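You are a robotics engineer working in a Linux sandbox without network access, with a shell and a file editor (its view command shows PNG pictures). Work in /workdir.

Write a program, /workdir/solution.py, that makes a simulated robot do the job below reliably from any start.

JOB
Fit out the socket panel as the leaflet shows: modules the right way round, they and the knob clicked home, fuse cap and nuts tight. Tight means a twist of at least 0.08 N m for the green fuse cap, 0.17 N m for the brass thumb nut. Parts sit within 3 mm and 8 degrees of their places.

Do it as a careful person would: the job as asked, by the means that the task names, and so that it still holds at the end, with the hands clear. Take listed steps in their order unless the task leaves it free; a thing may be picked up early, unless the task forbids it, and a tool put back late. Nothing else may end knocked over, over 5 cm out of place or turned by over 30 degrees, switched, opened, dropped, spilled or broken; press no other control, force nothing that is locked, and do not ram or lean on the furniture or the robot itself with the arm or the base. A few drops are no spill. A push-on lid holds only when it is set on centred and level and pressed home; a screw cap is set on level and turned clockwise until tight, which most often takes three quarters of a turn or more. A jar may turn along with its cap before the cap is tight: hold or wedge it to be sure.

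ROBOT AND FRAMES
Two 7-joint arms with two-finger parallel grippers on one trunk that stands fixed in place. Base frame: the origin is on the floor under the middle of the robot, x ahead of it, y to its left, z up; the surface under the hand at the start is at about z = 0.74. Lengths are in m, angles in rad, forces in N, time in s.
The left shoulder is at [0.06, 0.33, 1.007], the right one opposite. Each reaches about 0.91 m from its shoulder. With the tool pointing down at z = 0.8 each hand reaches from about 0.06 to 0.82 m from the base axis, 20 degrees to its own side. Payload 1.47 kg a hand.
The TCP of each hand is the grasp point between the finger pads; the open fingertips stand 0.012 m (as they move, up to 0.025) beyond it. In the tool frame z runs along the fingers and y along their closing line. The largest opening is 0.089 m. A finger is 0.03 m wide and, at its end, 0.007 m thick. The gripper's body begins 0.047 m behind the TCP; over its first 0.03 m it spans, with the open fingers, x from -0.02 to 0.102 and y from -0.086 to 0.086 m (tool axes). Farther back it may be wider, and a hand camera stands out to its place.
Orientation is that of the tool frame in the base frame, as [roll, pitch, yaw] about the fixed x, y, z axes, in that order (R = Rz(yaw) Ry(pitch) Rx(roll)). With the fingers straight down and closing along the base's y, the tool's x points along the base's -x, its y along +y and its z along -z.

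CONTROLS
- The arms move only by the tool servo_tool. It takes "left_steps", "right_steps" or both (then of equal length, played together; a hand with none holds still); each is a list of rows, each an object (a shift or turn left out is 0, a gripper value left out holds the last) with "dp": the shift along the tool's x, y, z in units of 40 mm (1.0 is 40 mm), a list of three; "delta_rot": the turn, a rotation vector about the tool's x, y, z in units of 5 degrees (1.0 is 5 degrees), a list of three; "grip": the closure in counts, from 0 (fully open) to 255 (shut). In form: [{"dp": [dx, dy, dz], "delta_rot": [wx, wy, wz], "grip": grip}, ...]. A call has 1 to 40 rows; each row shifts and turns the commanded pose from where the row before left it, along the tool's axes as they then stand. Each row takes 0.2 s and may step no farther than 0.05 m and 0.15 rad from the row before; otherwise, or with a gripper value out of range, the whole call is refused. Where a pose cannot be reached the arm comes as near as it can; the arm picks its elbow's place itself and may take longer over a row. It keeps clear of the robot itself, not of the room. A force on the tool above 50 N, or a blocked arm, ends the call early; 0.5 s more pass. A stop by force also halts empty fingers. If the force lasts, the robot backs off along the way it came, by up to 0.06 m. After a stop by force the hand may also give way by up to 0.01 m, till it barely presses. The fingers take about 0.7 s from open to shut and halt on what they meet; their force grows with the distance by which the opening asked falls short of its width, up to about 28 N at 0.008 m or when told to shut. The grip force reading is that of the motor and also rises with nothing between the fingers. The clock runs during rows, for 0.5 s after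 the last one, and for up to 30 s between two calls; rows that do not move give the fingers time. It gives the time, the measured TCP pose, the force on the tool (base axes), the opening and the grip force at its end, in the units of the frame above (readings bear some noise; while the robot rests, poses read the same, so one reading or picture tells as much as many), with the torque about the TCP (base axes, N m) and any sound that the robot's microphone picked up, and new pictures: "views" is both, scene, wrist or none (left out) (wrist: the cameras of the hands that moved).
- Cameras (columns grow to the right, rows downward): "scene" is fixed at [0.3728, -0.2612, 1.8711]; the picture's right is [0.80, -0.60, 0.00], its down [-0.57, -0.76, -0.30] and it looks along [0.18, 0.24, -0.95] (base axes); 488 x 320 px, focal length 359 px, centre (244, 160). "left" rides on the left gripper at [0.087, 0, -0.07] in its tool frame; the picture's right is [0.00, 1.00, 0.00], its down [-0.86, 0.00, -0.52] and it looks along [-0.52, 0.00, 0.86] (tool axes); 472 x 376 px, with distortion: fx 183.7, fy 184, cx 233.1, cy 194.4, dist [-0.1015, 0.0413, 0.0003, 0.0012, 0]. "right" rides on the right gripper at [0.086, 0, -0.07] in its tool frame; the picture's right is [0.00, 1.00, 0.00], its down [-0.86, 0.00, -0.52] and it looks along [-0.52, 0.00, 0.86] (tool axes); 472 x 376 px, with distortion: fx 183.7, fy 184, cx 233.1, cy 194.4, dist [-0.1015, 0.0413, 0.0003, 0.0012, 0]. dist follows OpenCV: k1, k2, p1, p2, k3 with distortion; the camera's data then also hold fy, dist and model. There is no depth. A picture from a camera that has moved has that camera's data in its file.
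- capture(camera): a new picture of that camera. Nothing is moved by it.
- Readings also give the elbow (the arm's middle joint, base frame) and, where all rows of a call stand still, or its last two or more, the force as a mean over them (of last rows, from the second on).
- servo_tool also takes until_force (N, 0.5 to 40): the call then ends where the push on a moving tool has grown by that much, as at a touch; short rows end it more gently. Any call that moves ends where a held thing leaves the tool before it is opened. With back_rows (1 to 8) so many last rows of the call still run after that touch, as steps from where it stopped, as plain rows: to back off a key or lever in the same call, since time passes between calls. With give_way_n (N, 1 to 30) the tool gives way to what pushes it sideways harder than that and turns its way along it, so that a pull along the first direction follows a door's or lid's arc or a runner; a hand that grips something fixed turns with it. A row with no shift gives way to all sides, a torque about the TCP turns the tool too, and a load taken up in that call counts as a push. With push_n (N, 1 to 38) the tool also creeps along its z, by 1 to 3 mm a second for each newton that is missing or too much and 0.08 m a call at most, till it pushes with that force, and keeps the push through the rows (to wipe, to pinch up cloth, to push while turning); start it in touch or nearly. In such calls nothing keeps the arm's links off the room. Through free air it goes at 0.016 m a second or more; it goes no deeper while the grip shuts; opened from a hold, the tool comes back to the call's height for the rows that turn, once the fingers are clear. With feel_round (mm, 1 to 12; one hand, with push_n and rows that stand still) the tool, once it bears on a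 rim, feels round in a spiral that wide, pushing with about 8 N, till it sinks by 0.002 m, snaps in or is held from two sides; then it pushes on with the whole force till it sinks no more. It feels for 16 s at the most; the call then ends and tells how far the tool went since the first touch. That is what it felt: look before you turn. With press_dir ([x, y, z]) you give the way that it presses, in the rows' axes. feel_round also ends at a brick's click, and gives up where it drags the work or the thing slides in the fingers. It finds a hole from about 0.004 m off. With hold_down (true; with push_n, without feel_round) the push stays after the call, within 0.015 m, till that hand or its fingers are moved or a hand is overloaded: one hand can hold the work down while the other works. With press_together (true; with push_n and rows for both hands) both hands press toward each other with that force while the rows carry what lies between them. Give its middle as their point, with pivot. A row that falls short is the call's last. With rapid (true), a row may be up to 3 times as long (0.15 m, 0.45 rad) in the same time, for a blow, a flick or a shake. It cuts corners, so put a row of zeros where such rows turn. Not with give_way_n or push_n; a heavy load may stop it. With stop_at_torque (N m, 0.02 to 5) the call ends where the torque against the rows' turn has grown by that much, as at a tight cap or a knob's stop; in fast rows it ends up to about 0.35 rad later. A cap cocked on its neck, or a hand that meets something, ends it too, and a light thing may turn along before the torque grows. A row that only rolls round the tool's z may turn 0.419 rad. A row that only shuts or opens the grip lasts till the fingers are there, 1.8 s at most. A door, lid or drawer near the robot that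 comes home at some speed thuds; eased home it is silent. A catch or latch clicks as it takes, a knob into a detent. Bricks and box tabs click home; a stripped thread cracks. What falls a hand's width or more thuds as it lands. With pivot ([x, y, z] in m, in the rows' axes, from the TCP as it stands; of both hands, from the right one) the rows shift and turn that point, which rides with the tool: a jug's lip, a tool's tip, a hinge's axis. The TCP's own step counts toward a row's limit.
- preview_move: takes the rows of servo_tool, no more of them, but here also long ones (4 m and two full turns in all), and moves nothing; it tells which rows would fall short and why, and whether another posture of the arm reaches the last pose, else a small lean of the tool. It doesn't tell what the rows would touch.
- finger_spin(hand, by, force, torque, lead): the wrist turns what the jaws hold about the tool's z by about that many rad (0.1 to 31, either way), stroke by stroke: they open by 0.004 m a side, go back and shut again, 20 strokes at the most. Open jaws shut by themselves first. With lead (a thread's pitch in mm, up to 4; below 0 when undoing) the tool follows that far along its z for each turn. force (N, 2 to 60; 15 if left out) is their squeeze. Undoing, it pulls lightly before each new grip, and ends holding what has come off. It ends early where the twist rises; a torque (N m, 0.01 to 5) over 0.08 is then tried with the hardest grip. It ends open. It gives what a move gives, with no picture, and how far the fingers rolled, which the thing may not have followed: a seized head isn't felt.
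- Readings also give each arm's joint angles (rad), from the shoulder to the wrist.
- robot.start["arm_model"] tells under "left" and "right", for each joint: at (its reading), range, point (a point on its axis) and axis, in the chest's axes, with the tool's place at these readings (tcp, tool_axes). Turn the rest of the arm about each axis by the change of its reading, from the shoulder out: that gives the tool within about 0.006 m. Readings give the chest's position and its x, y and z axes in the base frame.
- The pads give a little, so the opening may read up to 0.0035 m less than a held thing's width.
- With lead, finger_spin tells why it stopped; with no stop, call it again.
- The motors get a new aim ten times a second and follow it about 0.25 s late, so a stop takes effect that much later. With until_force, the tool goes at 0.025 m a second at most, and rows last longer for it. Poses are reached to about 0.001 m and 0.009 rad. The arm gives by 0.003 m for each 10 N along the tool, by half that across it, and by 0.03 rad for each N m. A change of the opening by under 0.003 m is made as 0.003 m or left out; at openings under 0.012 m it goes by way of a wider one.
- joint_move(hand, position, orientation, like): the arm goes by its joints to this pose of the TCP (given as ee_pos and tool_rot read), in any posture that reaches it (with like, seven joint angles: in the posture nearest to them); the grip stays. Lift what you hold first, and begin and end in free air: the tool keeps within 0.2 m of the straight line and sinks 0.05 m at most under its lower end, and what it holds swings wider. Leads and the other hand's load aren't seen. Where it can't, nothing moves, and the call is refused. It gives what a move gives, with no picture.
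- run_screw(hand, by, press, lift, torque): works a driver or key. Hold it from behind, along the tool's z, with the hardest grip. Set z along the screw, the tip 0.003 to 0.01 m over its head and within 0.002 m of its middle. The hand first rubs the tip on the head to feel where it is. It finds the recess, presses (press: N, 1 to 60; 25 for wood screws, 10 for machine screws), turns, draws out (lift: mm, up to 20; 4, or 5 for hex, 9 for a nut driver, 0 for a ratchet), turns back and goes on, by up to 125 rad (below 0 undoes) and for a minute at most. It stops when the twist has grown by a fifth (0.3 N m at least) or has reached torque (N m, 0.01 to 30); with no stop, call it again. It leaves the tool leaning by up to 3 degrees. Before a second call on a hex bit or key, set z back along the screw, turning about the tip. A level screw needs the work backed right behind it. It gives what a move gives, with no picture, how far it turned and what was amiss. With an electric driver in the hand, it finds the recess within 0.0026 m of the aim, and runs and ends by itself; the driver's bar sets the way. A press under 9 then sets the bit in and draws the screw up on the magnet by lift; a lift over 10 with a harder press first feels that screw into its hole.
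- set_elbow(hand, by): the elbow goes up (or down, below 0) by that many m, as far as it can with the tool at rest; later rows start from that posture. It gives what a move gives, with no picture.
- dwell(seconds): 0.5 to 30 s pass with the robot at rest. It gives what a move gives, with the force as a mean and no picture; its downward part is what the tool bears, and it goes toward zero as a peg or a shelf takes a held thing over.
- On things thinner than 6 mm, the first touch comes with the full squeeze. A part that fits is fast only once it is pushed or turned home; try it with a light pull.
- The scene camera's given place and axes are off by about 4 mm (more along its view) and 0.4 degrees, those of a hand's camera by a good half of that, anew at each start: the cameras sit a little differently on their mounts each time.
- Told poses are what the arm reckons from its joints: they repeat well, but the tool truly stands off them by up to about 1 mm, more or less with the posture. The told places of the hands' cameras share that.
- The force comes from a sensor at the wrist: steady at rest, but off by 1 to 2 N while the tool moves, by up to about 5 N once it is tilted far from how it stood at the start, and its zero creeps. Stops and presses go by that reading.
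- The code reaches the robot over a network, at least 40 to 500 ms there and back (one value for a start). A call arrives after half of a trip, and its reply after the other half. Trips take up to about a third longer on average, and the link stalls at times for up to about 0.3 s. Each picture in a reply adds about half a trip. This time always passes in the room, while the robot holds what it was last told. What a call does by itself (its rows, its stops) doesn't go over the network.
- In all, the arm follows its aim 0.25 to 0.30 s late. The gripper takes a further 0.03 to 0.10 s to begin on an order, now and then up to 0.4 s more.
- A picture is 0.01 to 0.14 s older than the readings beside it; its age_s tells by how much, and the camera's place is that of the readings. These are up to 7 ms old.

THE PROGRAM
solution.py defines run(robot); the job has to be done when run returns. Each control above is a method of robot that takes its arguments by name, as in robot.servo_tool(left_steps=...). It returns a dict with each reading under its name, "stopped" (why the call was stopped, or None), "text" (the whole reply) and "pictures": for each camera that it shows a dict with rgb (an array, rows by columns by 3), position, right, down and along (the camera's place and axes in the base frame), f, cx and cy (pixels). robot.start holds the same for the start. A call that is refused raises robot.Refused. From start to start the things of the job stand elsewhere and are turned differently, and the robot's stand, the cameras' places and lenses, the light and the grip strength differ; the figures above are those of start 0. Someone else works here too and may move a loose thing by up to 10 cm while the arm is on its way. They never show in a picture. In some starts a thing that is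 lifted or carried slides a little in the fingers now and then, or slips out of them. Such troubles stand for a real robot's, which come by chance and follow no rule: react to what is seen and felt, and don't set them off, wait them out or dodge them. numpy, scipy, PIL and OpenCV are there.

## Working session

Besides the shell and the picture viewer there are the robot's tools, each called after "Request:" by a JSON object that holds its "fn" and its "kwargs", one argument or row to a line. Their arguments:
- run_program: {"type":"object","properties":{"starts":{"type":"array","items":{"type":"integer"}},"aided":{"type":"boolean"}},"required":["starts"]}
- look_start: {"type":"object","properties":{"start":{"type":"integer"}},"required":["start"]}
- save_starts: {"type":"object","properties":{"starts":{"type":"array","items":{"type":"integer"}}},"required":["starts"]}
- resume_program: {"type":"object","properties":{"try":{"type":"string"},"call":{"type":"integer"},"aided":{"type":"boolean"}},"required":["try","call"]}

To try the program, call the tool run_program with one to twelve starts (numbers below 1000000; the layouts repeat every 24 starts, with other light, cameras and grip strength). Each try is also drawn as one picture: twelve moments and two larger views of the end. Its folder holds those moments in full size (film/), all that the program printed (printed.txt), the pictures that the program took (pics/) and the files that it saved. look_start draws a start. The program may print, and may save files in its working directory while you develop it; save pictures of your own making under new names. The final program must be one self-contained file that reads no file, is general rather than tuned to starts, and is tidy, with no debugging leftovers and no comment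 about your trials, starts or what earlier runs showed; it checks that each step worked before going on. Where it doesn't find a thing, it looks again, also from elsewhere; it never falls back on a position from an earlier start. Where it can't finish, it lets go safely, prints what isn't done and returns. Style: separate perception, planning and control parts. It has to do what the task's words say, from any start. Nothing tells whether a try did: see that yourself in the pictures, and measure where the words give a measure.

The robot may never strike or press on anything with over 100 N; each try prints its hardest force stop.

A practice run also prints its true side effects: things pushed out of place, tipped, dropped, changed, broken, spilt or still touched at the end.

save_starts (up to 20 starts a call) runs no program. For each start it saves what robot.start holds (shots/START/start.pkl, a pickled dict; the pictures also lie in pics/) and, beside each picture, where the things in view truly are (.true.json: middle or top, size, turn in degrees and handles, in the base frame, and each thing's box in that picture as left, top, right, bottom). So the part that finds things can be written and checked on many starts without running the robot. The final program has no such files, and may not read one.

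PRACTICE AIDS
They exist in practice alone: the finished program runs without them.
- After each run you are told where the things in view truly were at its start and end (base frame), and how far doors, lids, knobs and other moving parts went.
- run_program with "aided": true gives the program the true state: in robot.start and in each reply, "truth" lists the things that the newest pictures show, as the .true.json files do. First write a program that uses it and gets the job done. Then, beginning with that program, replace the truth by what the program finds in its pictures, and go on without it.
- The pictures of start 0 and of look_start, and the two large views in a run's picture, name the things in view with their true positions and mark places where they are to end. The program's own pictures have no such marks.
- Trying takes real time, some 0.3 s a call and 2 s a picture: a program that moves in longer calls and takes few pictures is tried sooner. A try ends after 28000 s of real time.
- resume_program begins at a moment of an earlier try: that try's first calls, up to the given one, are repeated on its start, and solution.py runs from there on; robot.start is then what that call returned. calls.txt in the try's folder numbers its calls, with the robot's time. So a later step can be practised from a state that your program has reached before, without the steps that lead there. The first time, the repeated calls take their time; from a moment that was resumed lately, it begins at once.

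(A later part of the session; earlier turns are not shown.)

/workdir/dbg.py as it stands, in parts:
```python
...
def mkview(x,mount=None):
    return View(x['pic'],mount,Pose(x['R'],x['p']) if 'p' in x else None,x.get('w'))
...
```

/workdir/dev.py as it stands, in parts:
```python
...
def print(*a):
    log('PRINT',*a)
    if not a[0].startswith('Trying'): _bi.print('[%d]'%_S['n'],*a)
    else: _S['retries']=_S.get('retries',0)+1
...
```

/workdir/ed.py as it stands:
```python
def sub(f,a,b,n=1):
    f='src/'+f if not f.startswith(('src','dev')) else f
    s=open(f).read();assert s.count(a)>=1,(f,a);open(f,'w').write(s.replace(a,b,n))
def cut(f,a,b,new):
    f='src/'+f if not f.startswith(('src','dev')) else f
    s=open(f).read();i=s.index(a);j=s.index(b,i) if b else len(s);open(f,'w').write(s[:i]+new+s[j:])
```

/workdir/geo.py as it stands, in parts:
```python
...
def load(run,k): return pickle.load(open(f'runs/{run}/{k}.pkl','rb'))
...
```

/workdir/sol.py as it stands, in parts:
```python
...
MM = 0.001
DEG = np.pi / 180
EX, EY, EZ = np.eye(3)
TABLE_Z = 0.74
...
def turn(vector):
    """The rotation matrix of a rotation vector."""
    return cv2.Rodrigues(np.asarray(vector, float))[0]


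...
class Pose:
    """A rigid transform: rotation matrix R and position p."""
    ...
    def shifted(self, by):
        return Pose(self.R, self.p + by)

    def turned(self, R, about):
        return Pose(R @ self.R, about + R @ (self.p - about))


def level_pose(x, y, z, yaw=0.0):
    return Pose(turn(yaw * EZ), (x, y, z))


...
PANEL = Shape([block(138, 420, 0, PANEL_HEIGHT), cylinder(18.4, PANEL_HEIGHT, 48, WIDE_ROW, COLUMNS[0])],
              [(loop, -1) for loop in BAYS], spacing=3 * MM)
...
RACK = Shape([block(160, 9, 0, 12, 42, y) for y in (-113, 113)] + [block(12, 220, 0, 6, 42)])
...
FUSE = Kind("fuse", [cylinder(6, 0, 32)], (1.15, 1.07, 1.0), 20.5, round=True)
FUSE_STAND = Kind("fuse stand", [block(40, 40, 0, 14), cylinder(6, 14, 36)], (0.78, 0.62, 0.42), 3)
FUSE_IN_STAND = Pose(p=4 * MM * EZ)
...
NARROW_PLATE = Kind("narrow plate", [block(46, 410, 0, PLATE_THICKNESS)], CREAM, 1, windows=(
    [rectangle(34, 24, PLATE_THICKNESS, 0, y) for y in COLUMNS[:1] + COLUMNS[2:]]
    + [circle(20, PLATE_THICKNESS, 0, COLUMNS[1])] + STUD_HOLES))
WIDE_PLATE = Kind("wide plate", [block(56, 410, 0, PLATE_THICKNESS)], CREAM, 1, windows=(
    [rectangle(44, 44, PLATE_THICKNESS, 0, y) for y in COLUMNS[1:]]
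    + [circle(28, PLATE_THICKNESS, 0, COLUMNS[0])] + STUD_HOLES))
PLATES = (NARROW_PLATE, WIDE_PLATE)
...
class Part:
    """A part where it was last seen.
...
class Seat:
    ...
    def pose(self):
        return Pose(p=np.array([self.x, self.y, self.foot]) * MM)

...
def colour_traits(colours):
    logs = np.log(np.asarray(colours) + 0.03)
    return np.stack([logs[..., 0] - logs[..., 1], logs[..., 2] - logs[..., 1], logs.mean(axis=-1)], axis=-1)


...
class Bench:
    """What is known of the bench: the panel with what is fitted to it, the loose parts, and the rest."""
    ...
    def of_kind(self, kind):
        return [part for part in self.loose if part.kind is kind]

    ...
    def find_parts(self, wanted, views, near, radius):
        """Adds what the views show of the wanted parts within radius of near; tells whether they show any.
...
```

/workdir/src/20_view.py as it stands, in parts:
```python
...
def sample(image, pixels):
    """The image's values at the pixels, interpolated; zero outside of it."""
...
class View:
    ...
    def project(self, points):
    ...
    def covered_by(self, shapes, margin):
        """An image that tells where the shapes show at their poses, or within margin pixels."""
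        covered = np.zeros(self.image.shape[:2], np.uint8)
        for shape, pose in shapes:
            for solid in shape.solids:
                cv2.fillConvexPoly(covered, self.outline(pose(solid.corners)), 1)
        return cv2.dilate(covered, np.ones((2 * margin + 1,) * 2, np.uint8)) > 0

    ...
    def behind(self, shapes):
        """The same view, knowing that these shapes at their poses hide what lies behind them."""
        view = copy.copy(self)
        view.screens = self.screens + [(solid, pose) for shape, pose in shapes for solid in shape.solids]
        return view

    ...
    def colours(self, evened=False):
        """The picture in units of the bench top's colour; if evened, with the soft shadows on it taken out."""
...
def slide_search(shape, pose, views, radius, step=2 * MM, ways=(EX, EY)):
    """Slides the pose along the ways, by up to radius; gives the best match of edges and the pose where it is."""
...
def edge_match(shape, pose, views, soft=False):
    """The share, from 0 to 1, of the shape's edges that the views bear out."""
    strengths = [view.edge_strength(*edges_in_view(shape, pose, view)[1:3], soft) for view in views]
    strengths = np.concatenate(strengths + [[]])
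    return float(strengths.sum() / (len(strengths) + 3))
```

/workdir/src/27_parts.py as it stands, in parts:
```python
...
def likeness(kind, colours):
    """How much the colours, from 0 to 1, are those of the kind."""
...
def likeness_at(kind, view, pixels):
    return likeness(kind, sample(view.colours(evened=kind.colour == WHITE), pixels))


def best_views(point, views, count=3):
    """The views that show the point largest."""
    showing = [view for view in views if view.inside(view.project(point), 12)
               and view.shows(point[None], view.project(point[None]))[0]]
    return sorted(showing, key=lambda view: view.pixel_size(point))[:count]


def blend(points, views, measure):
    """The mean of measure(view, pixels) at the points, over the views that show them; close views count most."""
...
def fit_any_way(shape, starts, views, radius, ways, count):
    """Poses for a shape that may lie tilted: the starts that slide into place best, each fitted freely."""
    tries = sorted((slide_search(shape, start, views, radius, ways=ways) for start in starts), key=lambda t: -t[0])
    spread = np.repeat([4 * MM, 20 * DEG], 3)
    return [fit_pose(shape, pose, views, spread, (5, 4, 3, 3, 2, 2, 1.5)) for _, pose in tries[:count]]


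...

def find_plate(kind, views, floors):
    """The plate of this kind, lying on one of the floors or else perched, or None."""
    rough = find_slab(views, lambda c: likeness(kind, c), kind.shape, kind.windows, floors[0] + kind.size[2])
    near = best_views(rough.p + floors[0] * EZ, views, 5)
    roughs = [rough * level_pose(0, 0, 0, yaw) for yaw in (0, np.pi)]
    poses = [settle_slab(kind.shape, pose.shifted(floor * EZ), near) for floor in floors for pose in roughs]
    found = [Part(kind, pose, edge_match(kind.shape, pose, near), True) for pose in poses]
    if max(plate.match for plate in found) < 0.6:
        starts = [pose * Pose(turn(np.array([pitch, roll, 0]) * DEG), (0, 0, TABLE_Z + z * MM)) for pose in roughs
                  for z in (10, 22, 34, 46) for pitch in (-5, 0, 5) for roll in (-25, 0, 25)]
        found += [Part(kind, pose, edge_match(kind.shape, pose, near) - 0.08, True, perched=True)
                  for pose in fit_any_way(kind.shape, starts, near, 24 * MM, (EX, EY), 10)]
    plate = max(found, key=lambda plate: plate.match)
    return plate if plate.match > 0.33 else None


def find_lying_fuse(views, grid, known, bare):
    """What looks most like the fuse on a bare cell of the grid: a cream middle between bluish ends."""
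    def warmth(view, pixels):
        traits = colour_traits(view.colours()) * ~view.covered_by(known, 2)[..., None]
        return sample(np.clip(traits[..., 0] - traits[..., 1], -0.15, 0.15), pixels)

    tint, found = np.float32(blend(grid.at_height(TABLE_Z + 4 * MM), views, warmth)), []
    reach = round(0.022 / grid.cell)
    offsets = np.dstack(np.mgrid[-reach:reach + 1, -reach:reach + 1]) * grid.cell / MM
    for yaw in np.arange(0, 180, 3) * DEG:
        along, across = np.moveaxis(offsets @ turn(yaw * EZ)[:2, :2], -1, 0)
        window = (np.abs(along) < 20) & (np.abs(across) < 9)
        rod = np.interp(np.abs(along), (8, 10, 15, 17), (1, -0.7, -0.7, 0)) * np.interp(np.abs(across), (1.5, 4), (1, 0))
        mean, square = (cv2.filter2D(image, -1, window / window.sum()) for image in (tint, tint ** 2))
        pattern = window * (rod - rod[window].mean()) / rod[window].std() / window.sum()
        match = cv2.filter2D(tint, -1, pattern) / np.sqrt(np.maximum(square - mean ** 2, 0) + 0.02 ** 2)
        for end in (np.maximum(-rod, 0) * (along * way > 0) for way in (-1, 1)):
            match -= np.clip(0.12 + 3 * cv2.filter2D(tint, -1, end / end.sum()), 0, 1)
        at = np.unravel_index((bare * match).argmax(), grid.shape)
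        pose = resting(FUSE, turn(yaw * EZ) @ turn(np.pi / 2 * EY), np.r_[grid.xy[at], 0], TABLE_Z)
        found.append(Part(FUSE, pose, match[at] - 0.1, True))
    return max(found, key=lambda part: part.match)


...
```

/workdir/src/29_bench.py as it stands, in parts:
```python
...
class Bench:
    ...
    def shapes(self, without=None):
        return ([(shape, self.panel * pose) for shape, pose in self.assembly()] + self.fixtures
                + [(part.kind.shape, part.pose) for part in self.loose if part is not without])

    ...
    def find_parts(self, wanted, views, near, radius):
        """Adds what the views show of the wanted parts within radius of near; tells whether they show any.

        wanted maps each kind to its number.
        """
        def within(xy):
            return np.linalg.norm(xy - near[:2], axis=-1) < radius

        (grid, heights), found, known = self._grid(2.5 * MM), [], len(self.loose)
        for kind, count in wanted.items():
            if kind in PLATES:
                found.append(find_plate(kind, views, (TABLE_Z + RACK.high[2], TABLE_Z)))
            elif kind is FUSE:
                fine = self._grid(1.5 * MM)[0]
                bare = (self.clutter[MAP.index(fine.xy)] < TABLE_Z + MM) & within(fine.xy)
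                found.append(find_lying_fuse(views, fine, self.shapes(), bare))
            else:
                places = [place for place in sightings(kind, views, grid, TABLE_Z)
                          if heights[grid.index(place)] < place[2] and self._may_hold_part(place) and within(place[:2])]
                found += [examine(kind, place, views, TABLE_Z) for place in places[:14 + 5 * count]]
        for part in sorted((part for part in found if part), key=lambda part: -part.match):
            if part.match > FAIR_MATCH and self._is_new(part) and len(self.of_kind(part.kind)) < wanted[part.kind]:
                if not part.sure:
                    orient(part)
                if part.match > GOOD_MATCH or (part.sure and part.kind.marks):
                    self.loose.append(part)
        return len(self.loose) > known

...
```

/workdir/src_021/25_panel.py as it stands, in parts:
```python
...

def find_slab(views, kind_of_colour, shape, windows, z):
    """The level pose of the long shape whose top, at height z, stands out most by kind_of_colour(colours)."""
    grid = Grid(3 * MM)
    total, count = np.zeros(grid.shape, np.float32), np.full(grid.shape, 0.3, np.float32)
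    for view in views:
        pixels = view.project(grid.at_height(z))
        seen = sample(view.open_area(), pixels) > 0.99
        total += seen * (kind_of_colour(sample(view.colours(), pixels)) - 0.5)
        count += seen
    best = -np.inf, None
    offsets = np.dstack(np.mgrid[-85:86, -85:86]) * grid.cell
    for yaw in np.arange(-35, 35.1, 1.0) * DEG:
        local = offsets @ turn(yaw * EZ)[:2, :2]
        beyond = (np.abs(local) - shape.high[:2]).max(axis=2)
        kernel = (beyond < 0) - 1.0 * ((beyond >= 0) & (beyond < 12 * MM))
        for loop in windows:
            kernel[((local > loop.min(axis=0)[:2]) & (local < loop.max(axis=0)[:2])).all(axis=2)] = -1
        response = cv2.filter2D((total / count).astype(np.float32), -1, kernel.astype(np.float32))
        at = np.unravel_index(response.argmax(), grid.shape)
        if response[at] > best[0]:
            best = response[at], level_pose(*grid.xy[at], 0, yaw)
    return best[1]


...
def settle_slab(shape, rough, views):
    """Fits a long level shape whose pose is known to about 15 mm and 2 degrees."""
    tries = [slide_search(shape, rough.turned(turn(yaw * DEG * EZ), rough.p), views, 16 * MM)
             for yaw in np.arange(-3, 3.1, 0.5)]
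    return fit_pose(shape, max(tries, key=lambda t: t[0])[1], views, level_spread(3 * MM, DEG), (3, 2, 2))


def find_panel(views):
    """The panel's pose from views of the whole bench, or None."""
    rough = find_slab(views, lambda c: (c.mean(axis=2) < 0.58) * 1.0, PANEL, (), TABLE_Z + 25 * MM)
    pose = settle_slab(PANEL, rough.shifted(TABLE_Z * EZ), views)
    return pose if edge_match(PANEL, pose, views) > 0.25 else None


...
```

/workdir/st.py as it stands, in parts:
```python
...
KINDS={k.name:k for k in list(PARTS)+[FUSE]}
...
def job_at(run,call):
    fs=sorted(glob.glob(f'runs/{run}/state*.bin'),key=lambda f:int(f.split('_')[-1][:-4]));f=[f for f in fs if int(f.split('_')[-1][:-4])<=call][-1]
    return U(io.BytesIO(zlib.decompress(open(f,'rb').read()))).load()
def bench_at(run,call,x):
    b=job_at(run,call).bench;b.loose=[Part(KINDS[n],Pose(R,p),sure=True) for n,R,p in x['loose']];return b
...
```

```bash
cd /workdir && for r in 015_start2 017_start11 017_start12; do echo == $r; awk '/===== the narrow/,/===== the thumb/' runs/$r/log.txt | grep -v "servo\|joint\|TRIM" | cut -c1-190 | head -48; done
```

```text
== 015_start2
[547 1066s] ===== the narrow plate at 0 mm in the narrow row real 996
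[547 1066s] PLAN right (700.5 -79.7 776.6 tw90 ln-0) w46/60  -> (529.4 -79.9 794.6 tw90 ln0) SEATS 0.08
[551 1073s]   view 84 right
[551 1073s] AGAIN True 0.83/0.71 d[-0.4 -0.3 -0. ] r[-0.0, -0.0, -0.11] TRUE-err [ 0.1 -0.1  0. ] yaw -90.0 tilt 0 foot 0.752
[556 1080s] POSTURE-DIFF [ 28.  19.   0. 112.  -0.  49. -62.]
[557 1081s] PRINT Trying again: the right arm was stopped (right hand): the held thing left the tool.
[562 1089s]   view 85 left
[562 1089s] SEARCHED narrow plate [('0.76', array([705.6, -79.2, 756. ]))]
[562 1089s] PLAN right (705.6 -79.2 776.6 tw269 ln0) w46/60  -> (529.4 -79.9 794.6 tw-90 ln0) SEATS 0.13
[566 1098s]   view 86 right
[566 1098s] AGAIN True 0.81/0.37 d[0.5 0.3 0. ] r[0.0, -0.0, -0.05] TRUE-err [1.1 0.1 0. ] yaw -91.0 tilt 0 foot 0.752
[574 1108s]   view 87 right
[574 1108s] HELD 0.67 tool d [ 0.8 -0.5 -0.2] r [ 0.  -0.   0.2] TRUE-err [ 0.7 -0.3 -0.2] yaw -90.0 tilt 0 foot 0.805
[574 1108s] PANEL [-0. -0. -0.] -0.04
[580 1118s] OFFERED d[0.3 0.  0.2] r[0.14, 0.16, -0.16]
[582 1120s] ===== the wide plate at 0 mm in the wide row real 1045
[582 1120s] PLAN right (780.3 -79.7 782.0 tw0 ln20) w13/27  -> (402.4 -0.0 770.0 tw0 ln20) relay 1.46
[585 1124s]   view 88 right
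[585 1124s] AGAIN True 0.68/0.37 d[-0.7 -0.1  0. ] r[-0.0, -0.0, -0.29] TRUE-err [0.1 0.2 0. ] yaw -90.0 tilt 0 foot 0.752
[593 1135s]   view 89 right
[593 1135s] HELD 0.77 tool d [ 0.2 -0.4 -0.4] r [-0.1  0.7  0.1] TRUE-err [-0.3  0.5  0.1] yaw -90.0 tilt 0 foot 0.77
[597 1141s] PLAN right (403.8 0.5 763.2 tw90 ln0) w56/70  -> (596.4 -79.8 793.2 tw90 ln0) SEATS 0.34
[600 1146s]   view 90 right
[600 1146s] AGAIN True 0.82/0.31 d[ 0.2 -0.5  0. ] r[-0.0, -0.0, 0.18] TRUE-err [-0.  0.  0.] yaw -90.0 tilt 0 foot 0.74
[604 1152s] PRINT Trying again: the right arm was stopped in row 2 (right hand): the held thing left the tool.
[608 1157s]   view 91 right
[608 1157s] SEARCHED wide plate [('0.78', array([404.5,  -0.4, 744. ]))]
[608 1157s] PLAN left (404.5 -0.4 763.2 tw-89 ln0) w56/70  -> (596.4 -79.8 793.2 tw-90 ln-0) SEATS 0.36
[612 1165s]   view 92 left
[612 1165s] AGAIN True 0.74/0.35 d[-0.4  0.2 -0. ] r[-0.0, -0.0, 0.16] TRUE-err [ 0.1 -0.2 -0. ] yaw -89.0 tilt 0 foot 0.74
[620 1176s]   view 93 left
[620 1176s] HELD 0.64 tool d [-0.3 -0.2  0.1] r [ 0.1 -0.1  0.1] TRUE-err [ 0.1  0.4 -0. ] yaw -90.0 tilt 0 foot 0.823
[620 1176s] PANEL [-0.  -0.1  0. ] -0.08
[626 1187s] OFFERED d[-0.3 -0.4  4. ] r[0.47, 0.15, -0.13]
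[629 1207s] ===== the thumb nut at -190 mm in the narrow row real 1141
== 017_start11
[585 1195s] ===== the narrow plate at 0 mm in the narrow row real 1713
[585 1195s] PLAN left (700.1 23.4 778.4 tw-90 ln8) w46/60  -> (529.1 23.3 796.4 tw-90 ln8) SEATS 0.09
[588 1198s]   view 82 left
[588 1198s] AGAIN True 0.76/0.45 d[ 0.1  0.7 -0. ] r[-0.0, -0.0, 0.12] TRUE-err [ 0.2  1.2 -0. ] yaw -90.0 tilt 0 foot 0.752
[596 1211s]   view 83 left
[596 1211s] HELD 0.69 tool d [-0.3  0.3  0.1] r [ 0.   0.1 -0.1] TRUE-err [-0.1  1.2  0.1] yaw -90.0 tilt 0 foot 0.806
[596 1211s] PANEL [-0.2  0.5 -0. ] 0.08
[600 1220s] OFFERED d[ 0.8  0.2 -0.1] r[-0.0, 0.08, -0.03]
[602 1223s] ===== the wide plate at 0 mm in the wide row real 1745
[602 1223s] PLAN left (777.6 20.6 782.5 tw-0 ln30) w13/27  -> (693.5 20.5 782.5 tw0 ln30) relay 1.32
[605 1228s]   view 84 left
[605 1228s] AGAIN True 0.78/0.28 d[-0.1  0.4  0. ] r[-0.0, -0.0, 0.18] TRUE-err [ 0.1  1.  -0. ] yaw -90.0 tilt 0 foot 0.752
[613 1240s]   view 85 left
[613 1240s] HELD 0.74 tool d [-0.4 -0.1  0.3] r [ 0.1  0.5 -0.1] TRUE-err [0.4 0.9 0.1] yaw -90.0 tilt 0 foot 0.781
[617 1248s] PLAN left (697.1 23.1 777.1 tw-90 ln8) w56/70  -> (596.1 23.2 795.1 tw-90 ln8) SEATS 0.40
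[620 1253s]   view 86 left
[620 1253s] AGAIN True 0.77/0.39 d[ 0.1  0.2 -0. ] r[-0.0, -0.0, -0.04] TRUE-err [ 0.3  1.6 -0. ] yaw -90.0 tilt 0 foot 0.752
[624 1261s] PRINT Trying again: the left arm was stopped in row 2 (left hand): the held thing left the tool.
[628 1266s]   view 87 left
[628 1266s] SEARCHED wide plate [('0.75', array([695.4,  24.3, 756. ]))]
[628 1266s] PLAN right (695.4 25.2 778.3 tw88 ln15) w56/70  -> (596.1 21.3 796.3 tw90 ln15) SEATS 0.43
[632 1277s]   view 88 right
[632 1277s] AGAIN True 0.84/0.33 d[-0.5 -0.9  0. ] r[-0.0, 0.0, -0.17] TRUE-err [-0.1  0.4  0. ] yaw -92.0 tilt 0 foot 0.752
[640 1289s]   view 89 right
[640 1289s] HELD 0.62 tool d [ 0.  -0.   0.1] r [-0.  -0.3  0. ] TRUE-err [-0.1  0.1 -0.1] yaw -90.0 tilt 0 foot 0.823
[640 1289s] PANEL [-0.3 -0.2 -0. ] -0.08
[646 1302s] OFFERED d[ 0.5  0.8 -0.2] r[-0.03, 0.05, 0.03]
[648 1306s] ===== the thumb nut at -190 mm in the narrow row real 1829
== 017_start12
[399 896s] ===== the narrow plate at 0 mm in the narrow row real 1462
[399 896s] PLAN left (703.5 47.8 778.5 tw-87 ln8) w46/60  -> (528.7 23.8 796.4 tw-90 ln8) SEATS 0.09
[402 900s]   view 63 left
[402 900s] AGAIN True 0.81/0.62 d[ 0.  -0.3 -0. ] r[0.0, 0.0, 0.02] TRUE-err [-0.3  0.5  0. ] yaw -87.0 tilt 0 foot 0.752
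[410 912s]   view 64 left
[410 912s] HELD 0.76 tool d [-0.2 -0.3 -0.2] r [ 0.  -0.2 -0.1] TRUE-err [0.4 0.8 0.2] yaw -90.0 tilt 0 foot 0.806
[410 912s] PANEL [-0. -0. -0.] -0.10
[416 925s] OFFERED d[0.4 0.4 0.4] r[0.24, -0.26, -0.16]
[418 928s] ===== the wide plate at 0 mm in the wide row real 1496
[418 928s] PLAN left (782.5 49.6 782.0 tw3 ln20) w13/27  -> (699.2 44.6 782.0 tw0 ln20) relay 1.24
[421 932s]   view 65 left
[421 932s] AGAIN True 0.72/0.33 d[ 0.7 -0.4 -0. ] r[-0.0, -0.0, 0.09] TRUE-err [-0.3  1.2 -0. ] yaw -87.0 tilt 0 foot 0.752
[429 944s]   view 66 left
[429 944s] HELD 0.80 tool d [-0.3 -0.5  0.3] r [-0.   0.5 -0.1] TRUE-err [-0.4  1.   0.1] yaw -90.0 tilt 0 foot 0.782
[433 953s] PLAN left (700.1 47.0 777.1 tw-90 ln8) w56/70  -> (595.7 23.7 795.1 tw-90 ln8) SEATS 0.40
[436 958s]   view 67 left
[436 958s] AGAIN True 0.81/0.35 d[ 0.2 -0.1 -0. ] r[0.0, 0.0, 0.22] TRUE-err [ 0.4  0.1 -0. ] yaw -90.0 tilt 0 foot 0.752
[441 967s] POSTURE-DIFF [ 27.  31.   1.  92.   8.  54. -67.]
[442 968s] PRINT Trying again: the left arm was stopped (left hand): the held thing left the tool.
[446 974s]   view 68 left
[446 974s] SEARCHED wide plate [('0.51', array([659.1,  25.1, 756. ]))]
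[446 974s] PLAN left (655.8 25.1 780.6 tw-0 ln10) w13/27  -> (696.3 44.6 780.6 tw0 ln10) relay 1.23
[449 983s]   view 69 left
[449 983s] AGAIN True 0.41/0.49 d[ 4.3  0.2 -0. ] r[-0.0, -0.0, 0.52] TRUE-err [3.4 1.2 3. ] yaw -90.0 tilt 12 foot 0.74
[453 990s] PRINT Trying again: the fingers did not close on the wide plate as planned.
[454 992s] PLAN left (663.4 25.2 778.4 tw180 ln-0) w13/27  -> (699.7 44.6 778.4 tw180 ln-0) relay 1.39
[457 998s]   view 70 left
[457 998s] AGAIN False 0.35/0.46 d[0. 0. 0.] r[0.0, 0.0, 0.0] TRUE-err [ 2.4 -6.8  3. ] yaw -90.0 tilt 12 foot 0.74
[460 1003s]   view 71 left
[460 1003s] SEARCHED wide plate [('0.55', array([659.8,  33. , 756. ]))]
[460 1003s] PRINT Trying again: the wide plate is not where it was.
[461 1006s] PLAN left (657.2 33.0 782.5 tw0 ln30) w13/27  -> (697.1 44.6 782.5 tw0 ln30) relay 1.40
[464 1012s]   view 72 left
[464 1012s] AGAIN True 0.64/0.58 d[ 4.2 -0.  -0. ] r[-0.0, 0.0, 0.59] TRUE-err [3. 1. 3.] yaw -90.0 tilt 12 foot 0.74
[472 1023s]   view 73 left
[472 1023s] HELD 0.43 tool d [ 1.  -0.1  0.4] r [-0.   1.1  0.3] TRUE-err [4.5 0.2 2.5] yaw -90.0 tilt 12 foot 0.77
[476 1031s] PLAN left (699.7 44.6 775.2 tw90 ln0) w56/70  -> (595.7 21.0 793.2 tw90 ln-0) SEATS 0.46
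[479 1035s]   view 74 left
[479 1035s] AGAIN True 0.77/0.25 d[-4.7  0.5 -0. ] r[0.0, -0.0, -0.01] TRUE-err [-0.   1.1 -0. ] yaw -90.0 tilt 0 foot 0.752
[487 1048s]   view 75 left
[487 1048s] HELD 0.66 tool d [-0.6 -0.3 -0.2] r [ 0.   0.2 -0.1] TRUE-err [ 0.2  0.6 -0.5] yaw -90.0 tilt 0 foot 0.821
[487 1048s] PANEL [ 0.1 -0.3  0. ] -0.13
[493 1061s] OFFERED d[-0.  -0.2  0.1] r[0.04, -0.18, 0.01]
[495 1064s] ===== the thumb nut at -190 mm in the narrow row real 1636
```

```bash
cd /workdir && cat > tplate.py <<'EOF'
from st import *
import time,sys
CASES=[('022_start16',1490,(306,307,308),NARROW_PLATE),('022_start16',1515,(312,313,314),NARROW_PLATE),('022_start16',1540,(318,319,320),NARROW_PLATE),('022_start16',1500,(309,310,311),NARROW_PLATE),('017_start12',446,(68,69,70),WIDE_PLATE),('017_start11',628,(87,88),WIDE_PLATE),('015_start2',562,(85,86),NARROW_PLATE)]
for run,call,ids,kind in CASES:
    X=[load(run,'v%03d'%k) for k in ids];V=[mkview(x,x['mount']) for x in X]
    try: b=bench_at(run,call,X[0])
    except Exception as e:
        b=Bench(Pose(*X[0]['panel']));b.loose=[Part(KINDS[n],Pose(R,p),sure=True) for n,R,p in X[0]['loose']]
    b.loose=[p for p in b.loose if p.kind is not kind];t=time.time()
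    T=[t for t in X[0]['truth'] if kind.name.split()[0]+' cover' in t['name']]
    b.find_parts({kind:1},V,b.panel.p,1)
    print(run,ids,[('%.2f'%p.match,p.perched,(p.centre*1000).round(),p.pose.R[:,2].round(2),p.pose.R[:,1].round(2)) for p in b.of_kind(kind)],[(t['centre'],t['yaw'],t['tilt']) for t in T],'%.1fs'%(time.time()-t))
EOF
python tplate.py; python t3.py 022_start16:306:566,-82,789:220 022_start16:307:566,-82,789:220 022_start16:308:566,-82,789:220 022_start16:312:566,-82,789:220 022_start16:313:566,-82,789:220 022_start16:314:566,-82,789:220; cat t3.py
```

```text
022_start16 (306, 307, 308) [] [([0.566, -0.082, 0.789], -89.0, 44)] 2.5s
022_start16 (312, 313, 314) [] [([0.567, -0.08, 0.793], -89.0, 90)] 2.4s
022_start16 (318, 319, 320) [] [([0.567, -0.08, 0.793], -89.0, 90)] 2.4s
022_start16 (309, 310, 311) [] [([0.566, -0.082, 0.789], -89.0, 44)] 1.7s
017_start12 (68, 69, 70) [('0.34', False, array([661.,  29., 744.]), array([-0.,  0.,  1.]), array([-0.,  1., -0.]))] [([0.66, 0.024, 0.753], -90.0, 12)] 2.4s
017_start11 (87, 88) [('0.73', False, array([695.,  24., 756.]), array([0., 0., 1.]), array([ 0.04,  1.  , -0.  ]))] [([0.695, 0.023, 0.756], -92.0, 0)] 1.1s
015_start2 (85, 86) [('0.76', False, array([706., -79., 756.]), array([-0., -0.,  1.]), array([0.02, 1.  , 0.  ]))] [([0.705, -0.079, 0.756], -91.0, 0)] 1.0s
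022_start16:306:566,-82,789:220 [('narrow cover p', [0.566, -0.082, 0.789], -89.0, 44)]
022_start16:307:566,-82,789:220 [('narrow cover p', [0.566, -0.082, 0.789], -89.0, 44)]
022_start16:308:566,-82,789:220 [('narrow cover p', [0.566, -0.082, 0.789], -89.0, 44)]
022_start16:312:566,-82,789:220 [('narrow cover p', [0.567, -0.08, 0.793], -89.0, 90)]
022_start16:313:566,-82,789:220 [('narrow cover p', [0.567, -0.08, 0.793], -89.0, 90)]
022_start16:314:566,-82,789:220 [('narrow cover p', [0.567, -0.08, 0.793], -89.0, 90)]
from dbg import *
import sys
KINDS={k.name:k for k in list(PARTS)+[FUSE]}
# t3.py run:view:x,y,z(mm)[:r] ... crops around a point with believed parts drawn
ims=[]
for a in sys.argv[1:]:
    run,k,p,*r=a.split(':');x=load(run,'v%03d'%int(k));v=mkview(x,x['mount']);p=np.array(list(map(float,p.split(','))))*MM;r=int(r[0]) if r else 50
    items=[(KINDS[n].shape,Pose(R,q)) for n,R,q in x['loose'] if np.linalg.norm(q-p)<.04] if r%2==0 else []
    ims.append(label(cv2.resize(draw(v,items,s=200/r,box=around(v,p,r),gain=170/np.percentile(v.image,85)),(400,400)),run[4:]+' '+k))
    print(a,[(t['name'][:14],t['centre'],t['yaw'],t['tilt']) for t in x['truth'] if np.linalg.norm(t['centre']-p)<.03])
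tile(ims,min(3,len(ims)))
```

View /workdir/v/a.png

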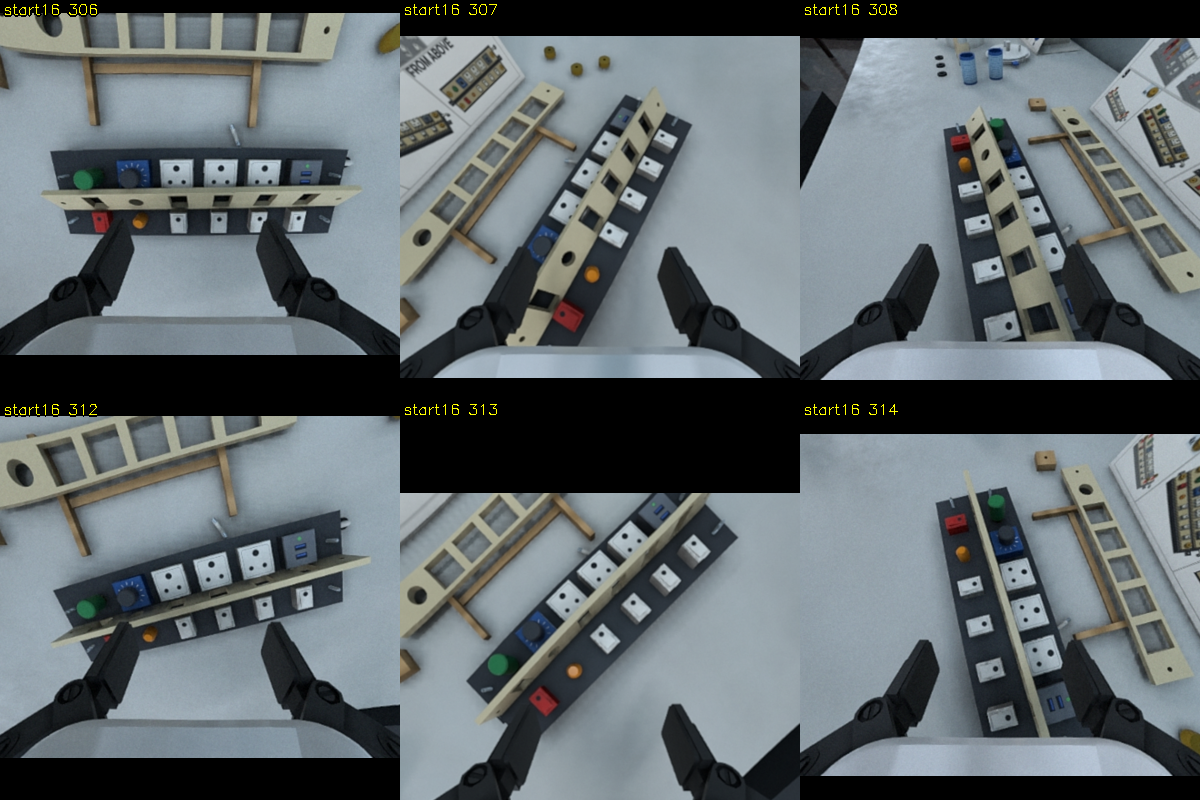

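```bash
cd /workdir && cat > e.py <<'EOF'
from ed import *
cut('27_parts.py','def find_plate(','def find_lying_fuse','''def plate_match(kind, pose, views):
    rails = pose([(x * (kind.size[0] / 2 - 3 * MM), y, 4 * MM) for x in (-1, 1) for y in np.linspace(-0.2, 0.2, 40)])
    colour = blend(rails, views, lambda view, pixels: likeness_at(kind, view, pixels)).mean()
    return edge_match(kind.shape, pose, views) * min(1.0, colour / 0.3)


def find_plate(kind, views, floors, others):
    """The plate of this kind, lying on one of the floors or else perched, or None. others are plates that are known."""
    masks = {view: np.float32(likeness(kind, view.colours()) * ~view.covered_by(others, 2)) for view in views}

    def roughs(z):
        rough = find_slab(views, masks, kind.shape, kind.windows, z)
        return [rough * level_pose(0, 0, z - kind.size[2], yaw) for yaw in (0, np.pi)]

    starts = [rough.shifted((floor - floors[0]) * EZ) for rough in roughs(floors[0] + kind.size[2]) for floor in floors]
    near = best_views(starts[0].p, views, 5)
    poses = [settle_slab(kind.shape, start, near) for start in starts]
    found = [Part(kind, pose, plate_match(kind, pose, near), True) for pose in poses]
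    if max(plate.match for plate in found) < 0.6:
        for z in TABLE_Z + np.arange(14, 65, 12) * MM:
            starts = [rough * Pose(turn(np.array([pitch, roll, 0]) * DEG)) for rough in roughs(z)
                      for pitch in (-4, 0, 4) for roll in range(-80, 81, 20)]
            near = best_views(starts[0].p, views, 5)
            found += [Part(kind, pose, plate_match(kind, pose, near) - 0.08, True, perched=True)
                      for pose in fit_any_way(kind.shape, starts, near, 24 * MM, (EX, EY), 5)]
    plate = max(found, key=lambda plate: plate.match)
    if plate.pose.R[2, 2] < 0:
        plate.pose = plate.pose.turned(turn(np.pi * plate.pose.R[:, 1]), plate.centre)
    return plate if plate.match > 0.33 else None


''')
sub('25_panel.py','''def find_slab(views, kind_of_colour, shape, windows, z):
    """The level pose of the long shape whose top, at height z, stands out most by kind_of_colour(colours)."""''','''def find_slab(views, masks, shape, windows, z):
    """The level pose of the long shape whose top, at height z, stands out most in the masks of the views."""''')
sub('25_panel.py','(kind_of_colour(sample(view.colours(), pixels)) - 0.5)','(sample(masks[view], pixels) - 0.5)')
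sub('25_panel.py','''    rough = find_slab(views, lambda c: (c.mean(axis=2) < 0.58) * 1.0, PANEL, (), TABLE_Z + 25 * MM)
''','''    dark = {view: np.float32(view.colours().mean(axis=2) < 0.58) for view in views}
    rough = find_slab(views, dark, PANEL, (), TABLE_Z + 25 * MM)
''')
sub('29_bench.py','''                found.append(find_plate(kind, views, (TABLE_Z + RACK.high[2], TABLE_Z)))
''','''                others = [known for known in self.shapes() if any(known[0] is plate.shape for plate in PLATES)]
                found.append(find_plate(kind, views, (TABLE_Z + RACK.high[2], TABLE_Z), others))
''')
EOF
python e.py && ./build.sh && python tplate.py
```

```text
022_start16 (306, 307, 308) [('0.47', True, array([566., -81., 788.]), array([-0.68, -0.01,  0.73]), array([-0.01,  1.  ,  0.  ]))] [([0.566, -0.082, 0.789], -89.0, 44)] 8.1s
022_start16 (312, 313, 314) [('0.43', True, array([567., -56., 788.]), array([-1.  , -0.01,  0.03]), array([-0.01,  1.  , -0.03]))] [([0.567, -0.08, 0.793], -89.0, 90)] 8.5s
022_start16 (318, 319, 320) [('0.56', True, array([569., -98., 791.]), array([1.  , 0.02, 0.05]), array([-0.02,  1.  , -0.  ]))] [([0.567, -0.08, 0.793], -89.0, 90)] 8.6s
022_start16 (309, 310, 311) [('0.55', True, array([567., -81., 788.]), array([-0.69, -0.01,  0.73]), array([-0.01,  1.  ,  0.  ]))] [([0.566, -0.082, 0.789], -89.0, 44)] 8.7s
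017_start12 (68, 69, 70) [('0.39', True, array([661.,  25., 751.]), array([-0.33, -0.01,  0.94]), array([-0.  ,  1.  ,  0.01]))] [([0.66, 0.024, 0.753], -90.0, 12)] 9.0s
017_start11 (87, 88) [('0.73', False, array([695.,  24., 756.]), array([0., 0., 1.]), array([ 0.04,  1.  , -0.  ]))] [([0.695, 0.023, 0.756], -92.0, 0)] 1.1s
015_start2 (85, 86) [('0.76', False, array([706., -79., 756.]), array([-0., -0.,  1.]), array([0.02, 1.  , 0.  ]))] [([0.705, -0.079, 0.756], -91.0, 0)] 1.1s
```

```bash
cd /workdir && cat > tstand.py <<'EOF'
from st import *
for run in ['017_start%d'%k for k in (4,5,6,7,8,9,10,11,13,14)]+['022_start16']:
    try: b=job_at(run,99999).bench
    except Exception as e: print(run,e);continue
    S=[p for s,p in b.fixtures if s is FUSE_STAND.body]
    if not S: continue
    pose=S[0]*FUSE_IN_STAND;out={True:[],False:[]}
    for f in sorted(glob.glob(f'runs/{run}/v*.pkl')):
        x=load(run,f[-8:-4])
        if not x['loose']: continue
        c=pose(FUSE.body.centre)
        if np.linalg.norm(x['pic']['position']-c)>.33: continue
        st=[p for n,R,p in x['loose'] if n=='fuse stand']
        if st and np.linalg.norm(st[0]-S[0].p)>.005: continue
        v=mkview(x,x['mount']).behind([(FUSE_STAND.body,S[0])])
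        if not best_views(c+.012*EZ,[v]): continue
        top=pose(np.array([[0,0,z] for z in (14,18,22,26,30)])*MM);col=sample(v.colours(),v.project(top))
        out[bool(st)].append('%.2f'%slide_search(FUSE.body,pose,[v],MM,MM)[0]+'/%.2f'%(np.median(colour_traits(col)[:,0]-colour_traits(col)[:,1])))
    print(run,'WITH',' '.join(out[True][:9]),'\n      WITHOUT',' '.join(out[False][:12]))
EOF
python tstand.py
```

```text
017_start4 WITH 0.33/0.12 0.30/0.15 0.36/0.29 0.38/0.23 0.36/0.16 0.32/0.12 0.33/0.25 
      WITHOUT 0.14/0.51 0.12/0.39 0.20/0.52 0.16/0.52 0.18/0.51 0.15/0.48
017_start5 WITH 0.52/-0.26 0.29/0.33 
      WITHOUT 
017_start6 WITH 0.48/0.25 0.45/0.21 0.24/0.17 0.37/0.29 
      WITHOUT 
017_start7 WITH 0.32/0.29 0.36/0.17 0.39/0.21 
      WITHOUT 0.18/0.49 0.21/0.53 0.16/0.54 0.22/0.52 0.27/0.57
017_start8 WITH 0.40/0.02 0.32/0.32 
      WITHOUT 0.18/0.47
017_start10 WITH 0.44/0.19 0.38/0.18 0.29/0.22 0.33/0.31 
      WITHOUT 0.20/0.53 0.44/0.55
017_start11 WITH 0.30/0.19 0.34/0.14 0.33/0.16 0.36/0.19 0.35/0.13 0.34/0.14 0.33/0.20 0.36/0.17 0.35/0.18 
      WITHOUT 0.14/0.46
017_start13 WITH 0.36/0.19 0.43/0.21 0.41/0.35 
      WITHOUT 0.16/0.42 0.11/0.47
017_start14 WITH 0.38/0.15 0.31/0.10 0.32/0.23 
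      WITHOUT 0.19/0.52 0.20/0.37 0.19/0.51 0.26/0.50 0.19/0.52 0.14/0.48
022_start16 WITH 0.27/0.19 0.37/0.21 0.42/0.16 0.42/0.16 0.42/0.18 0.42/0.26 0.30/0.22 0.36/0.19 0.39/0.17 
      WITHOUT 0.08/0.49 0.20/0.48 0.17/0.48 0.15/0.48 0.17/0.48 0.17/0.48 0.15/0.52 0.08/0.13 0.22/0.53 0.24/0.54
```

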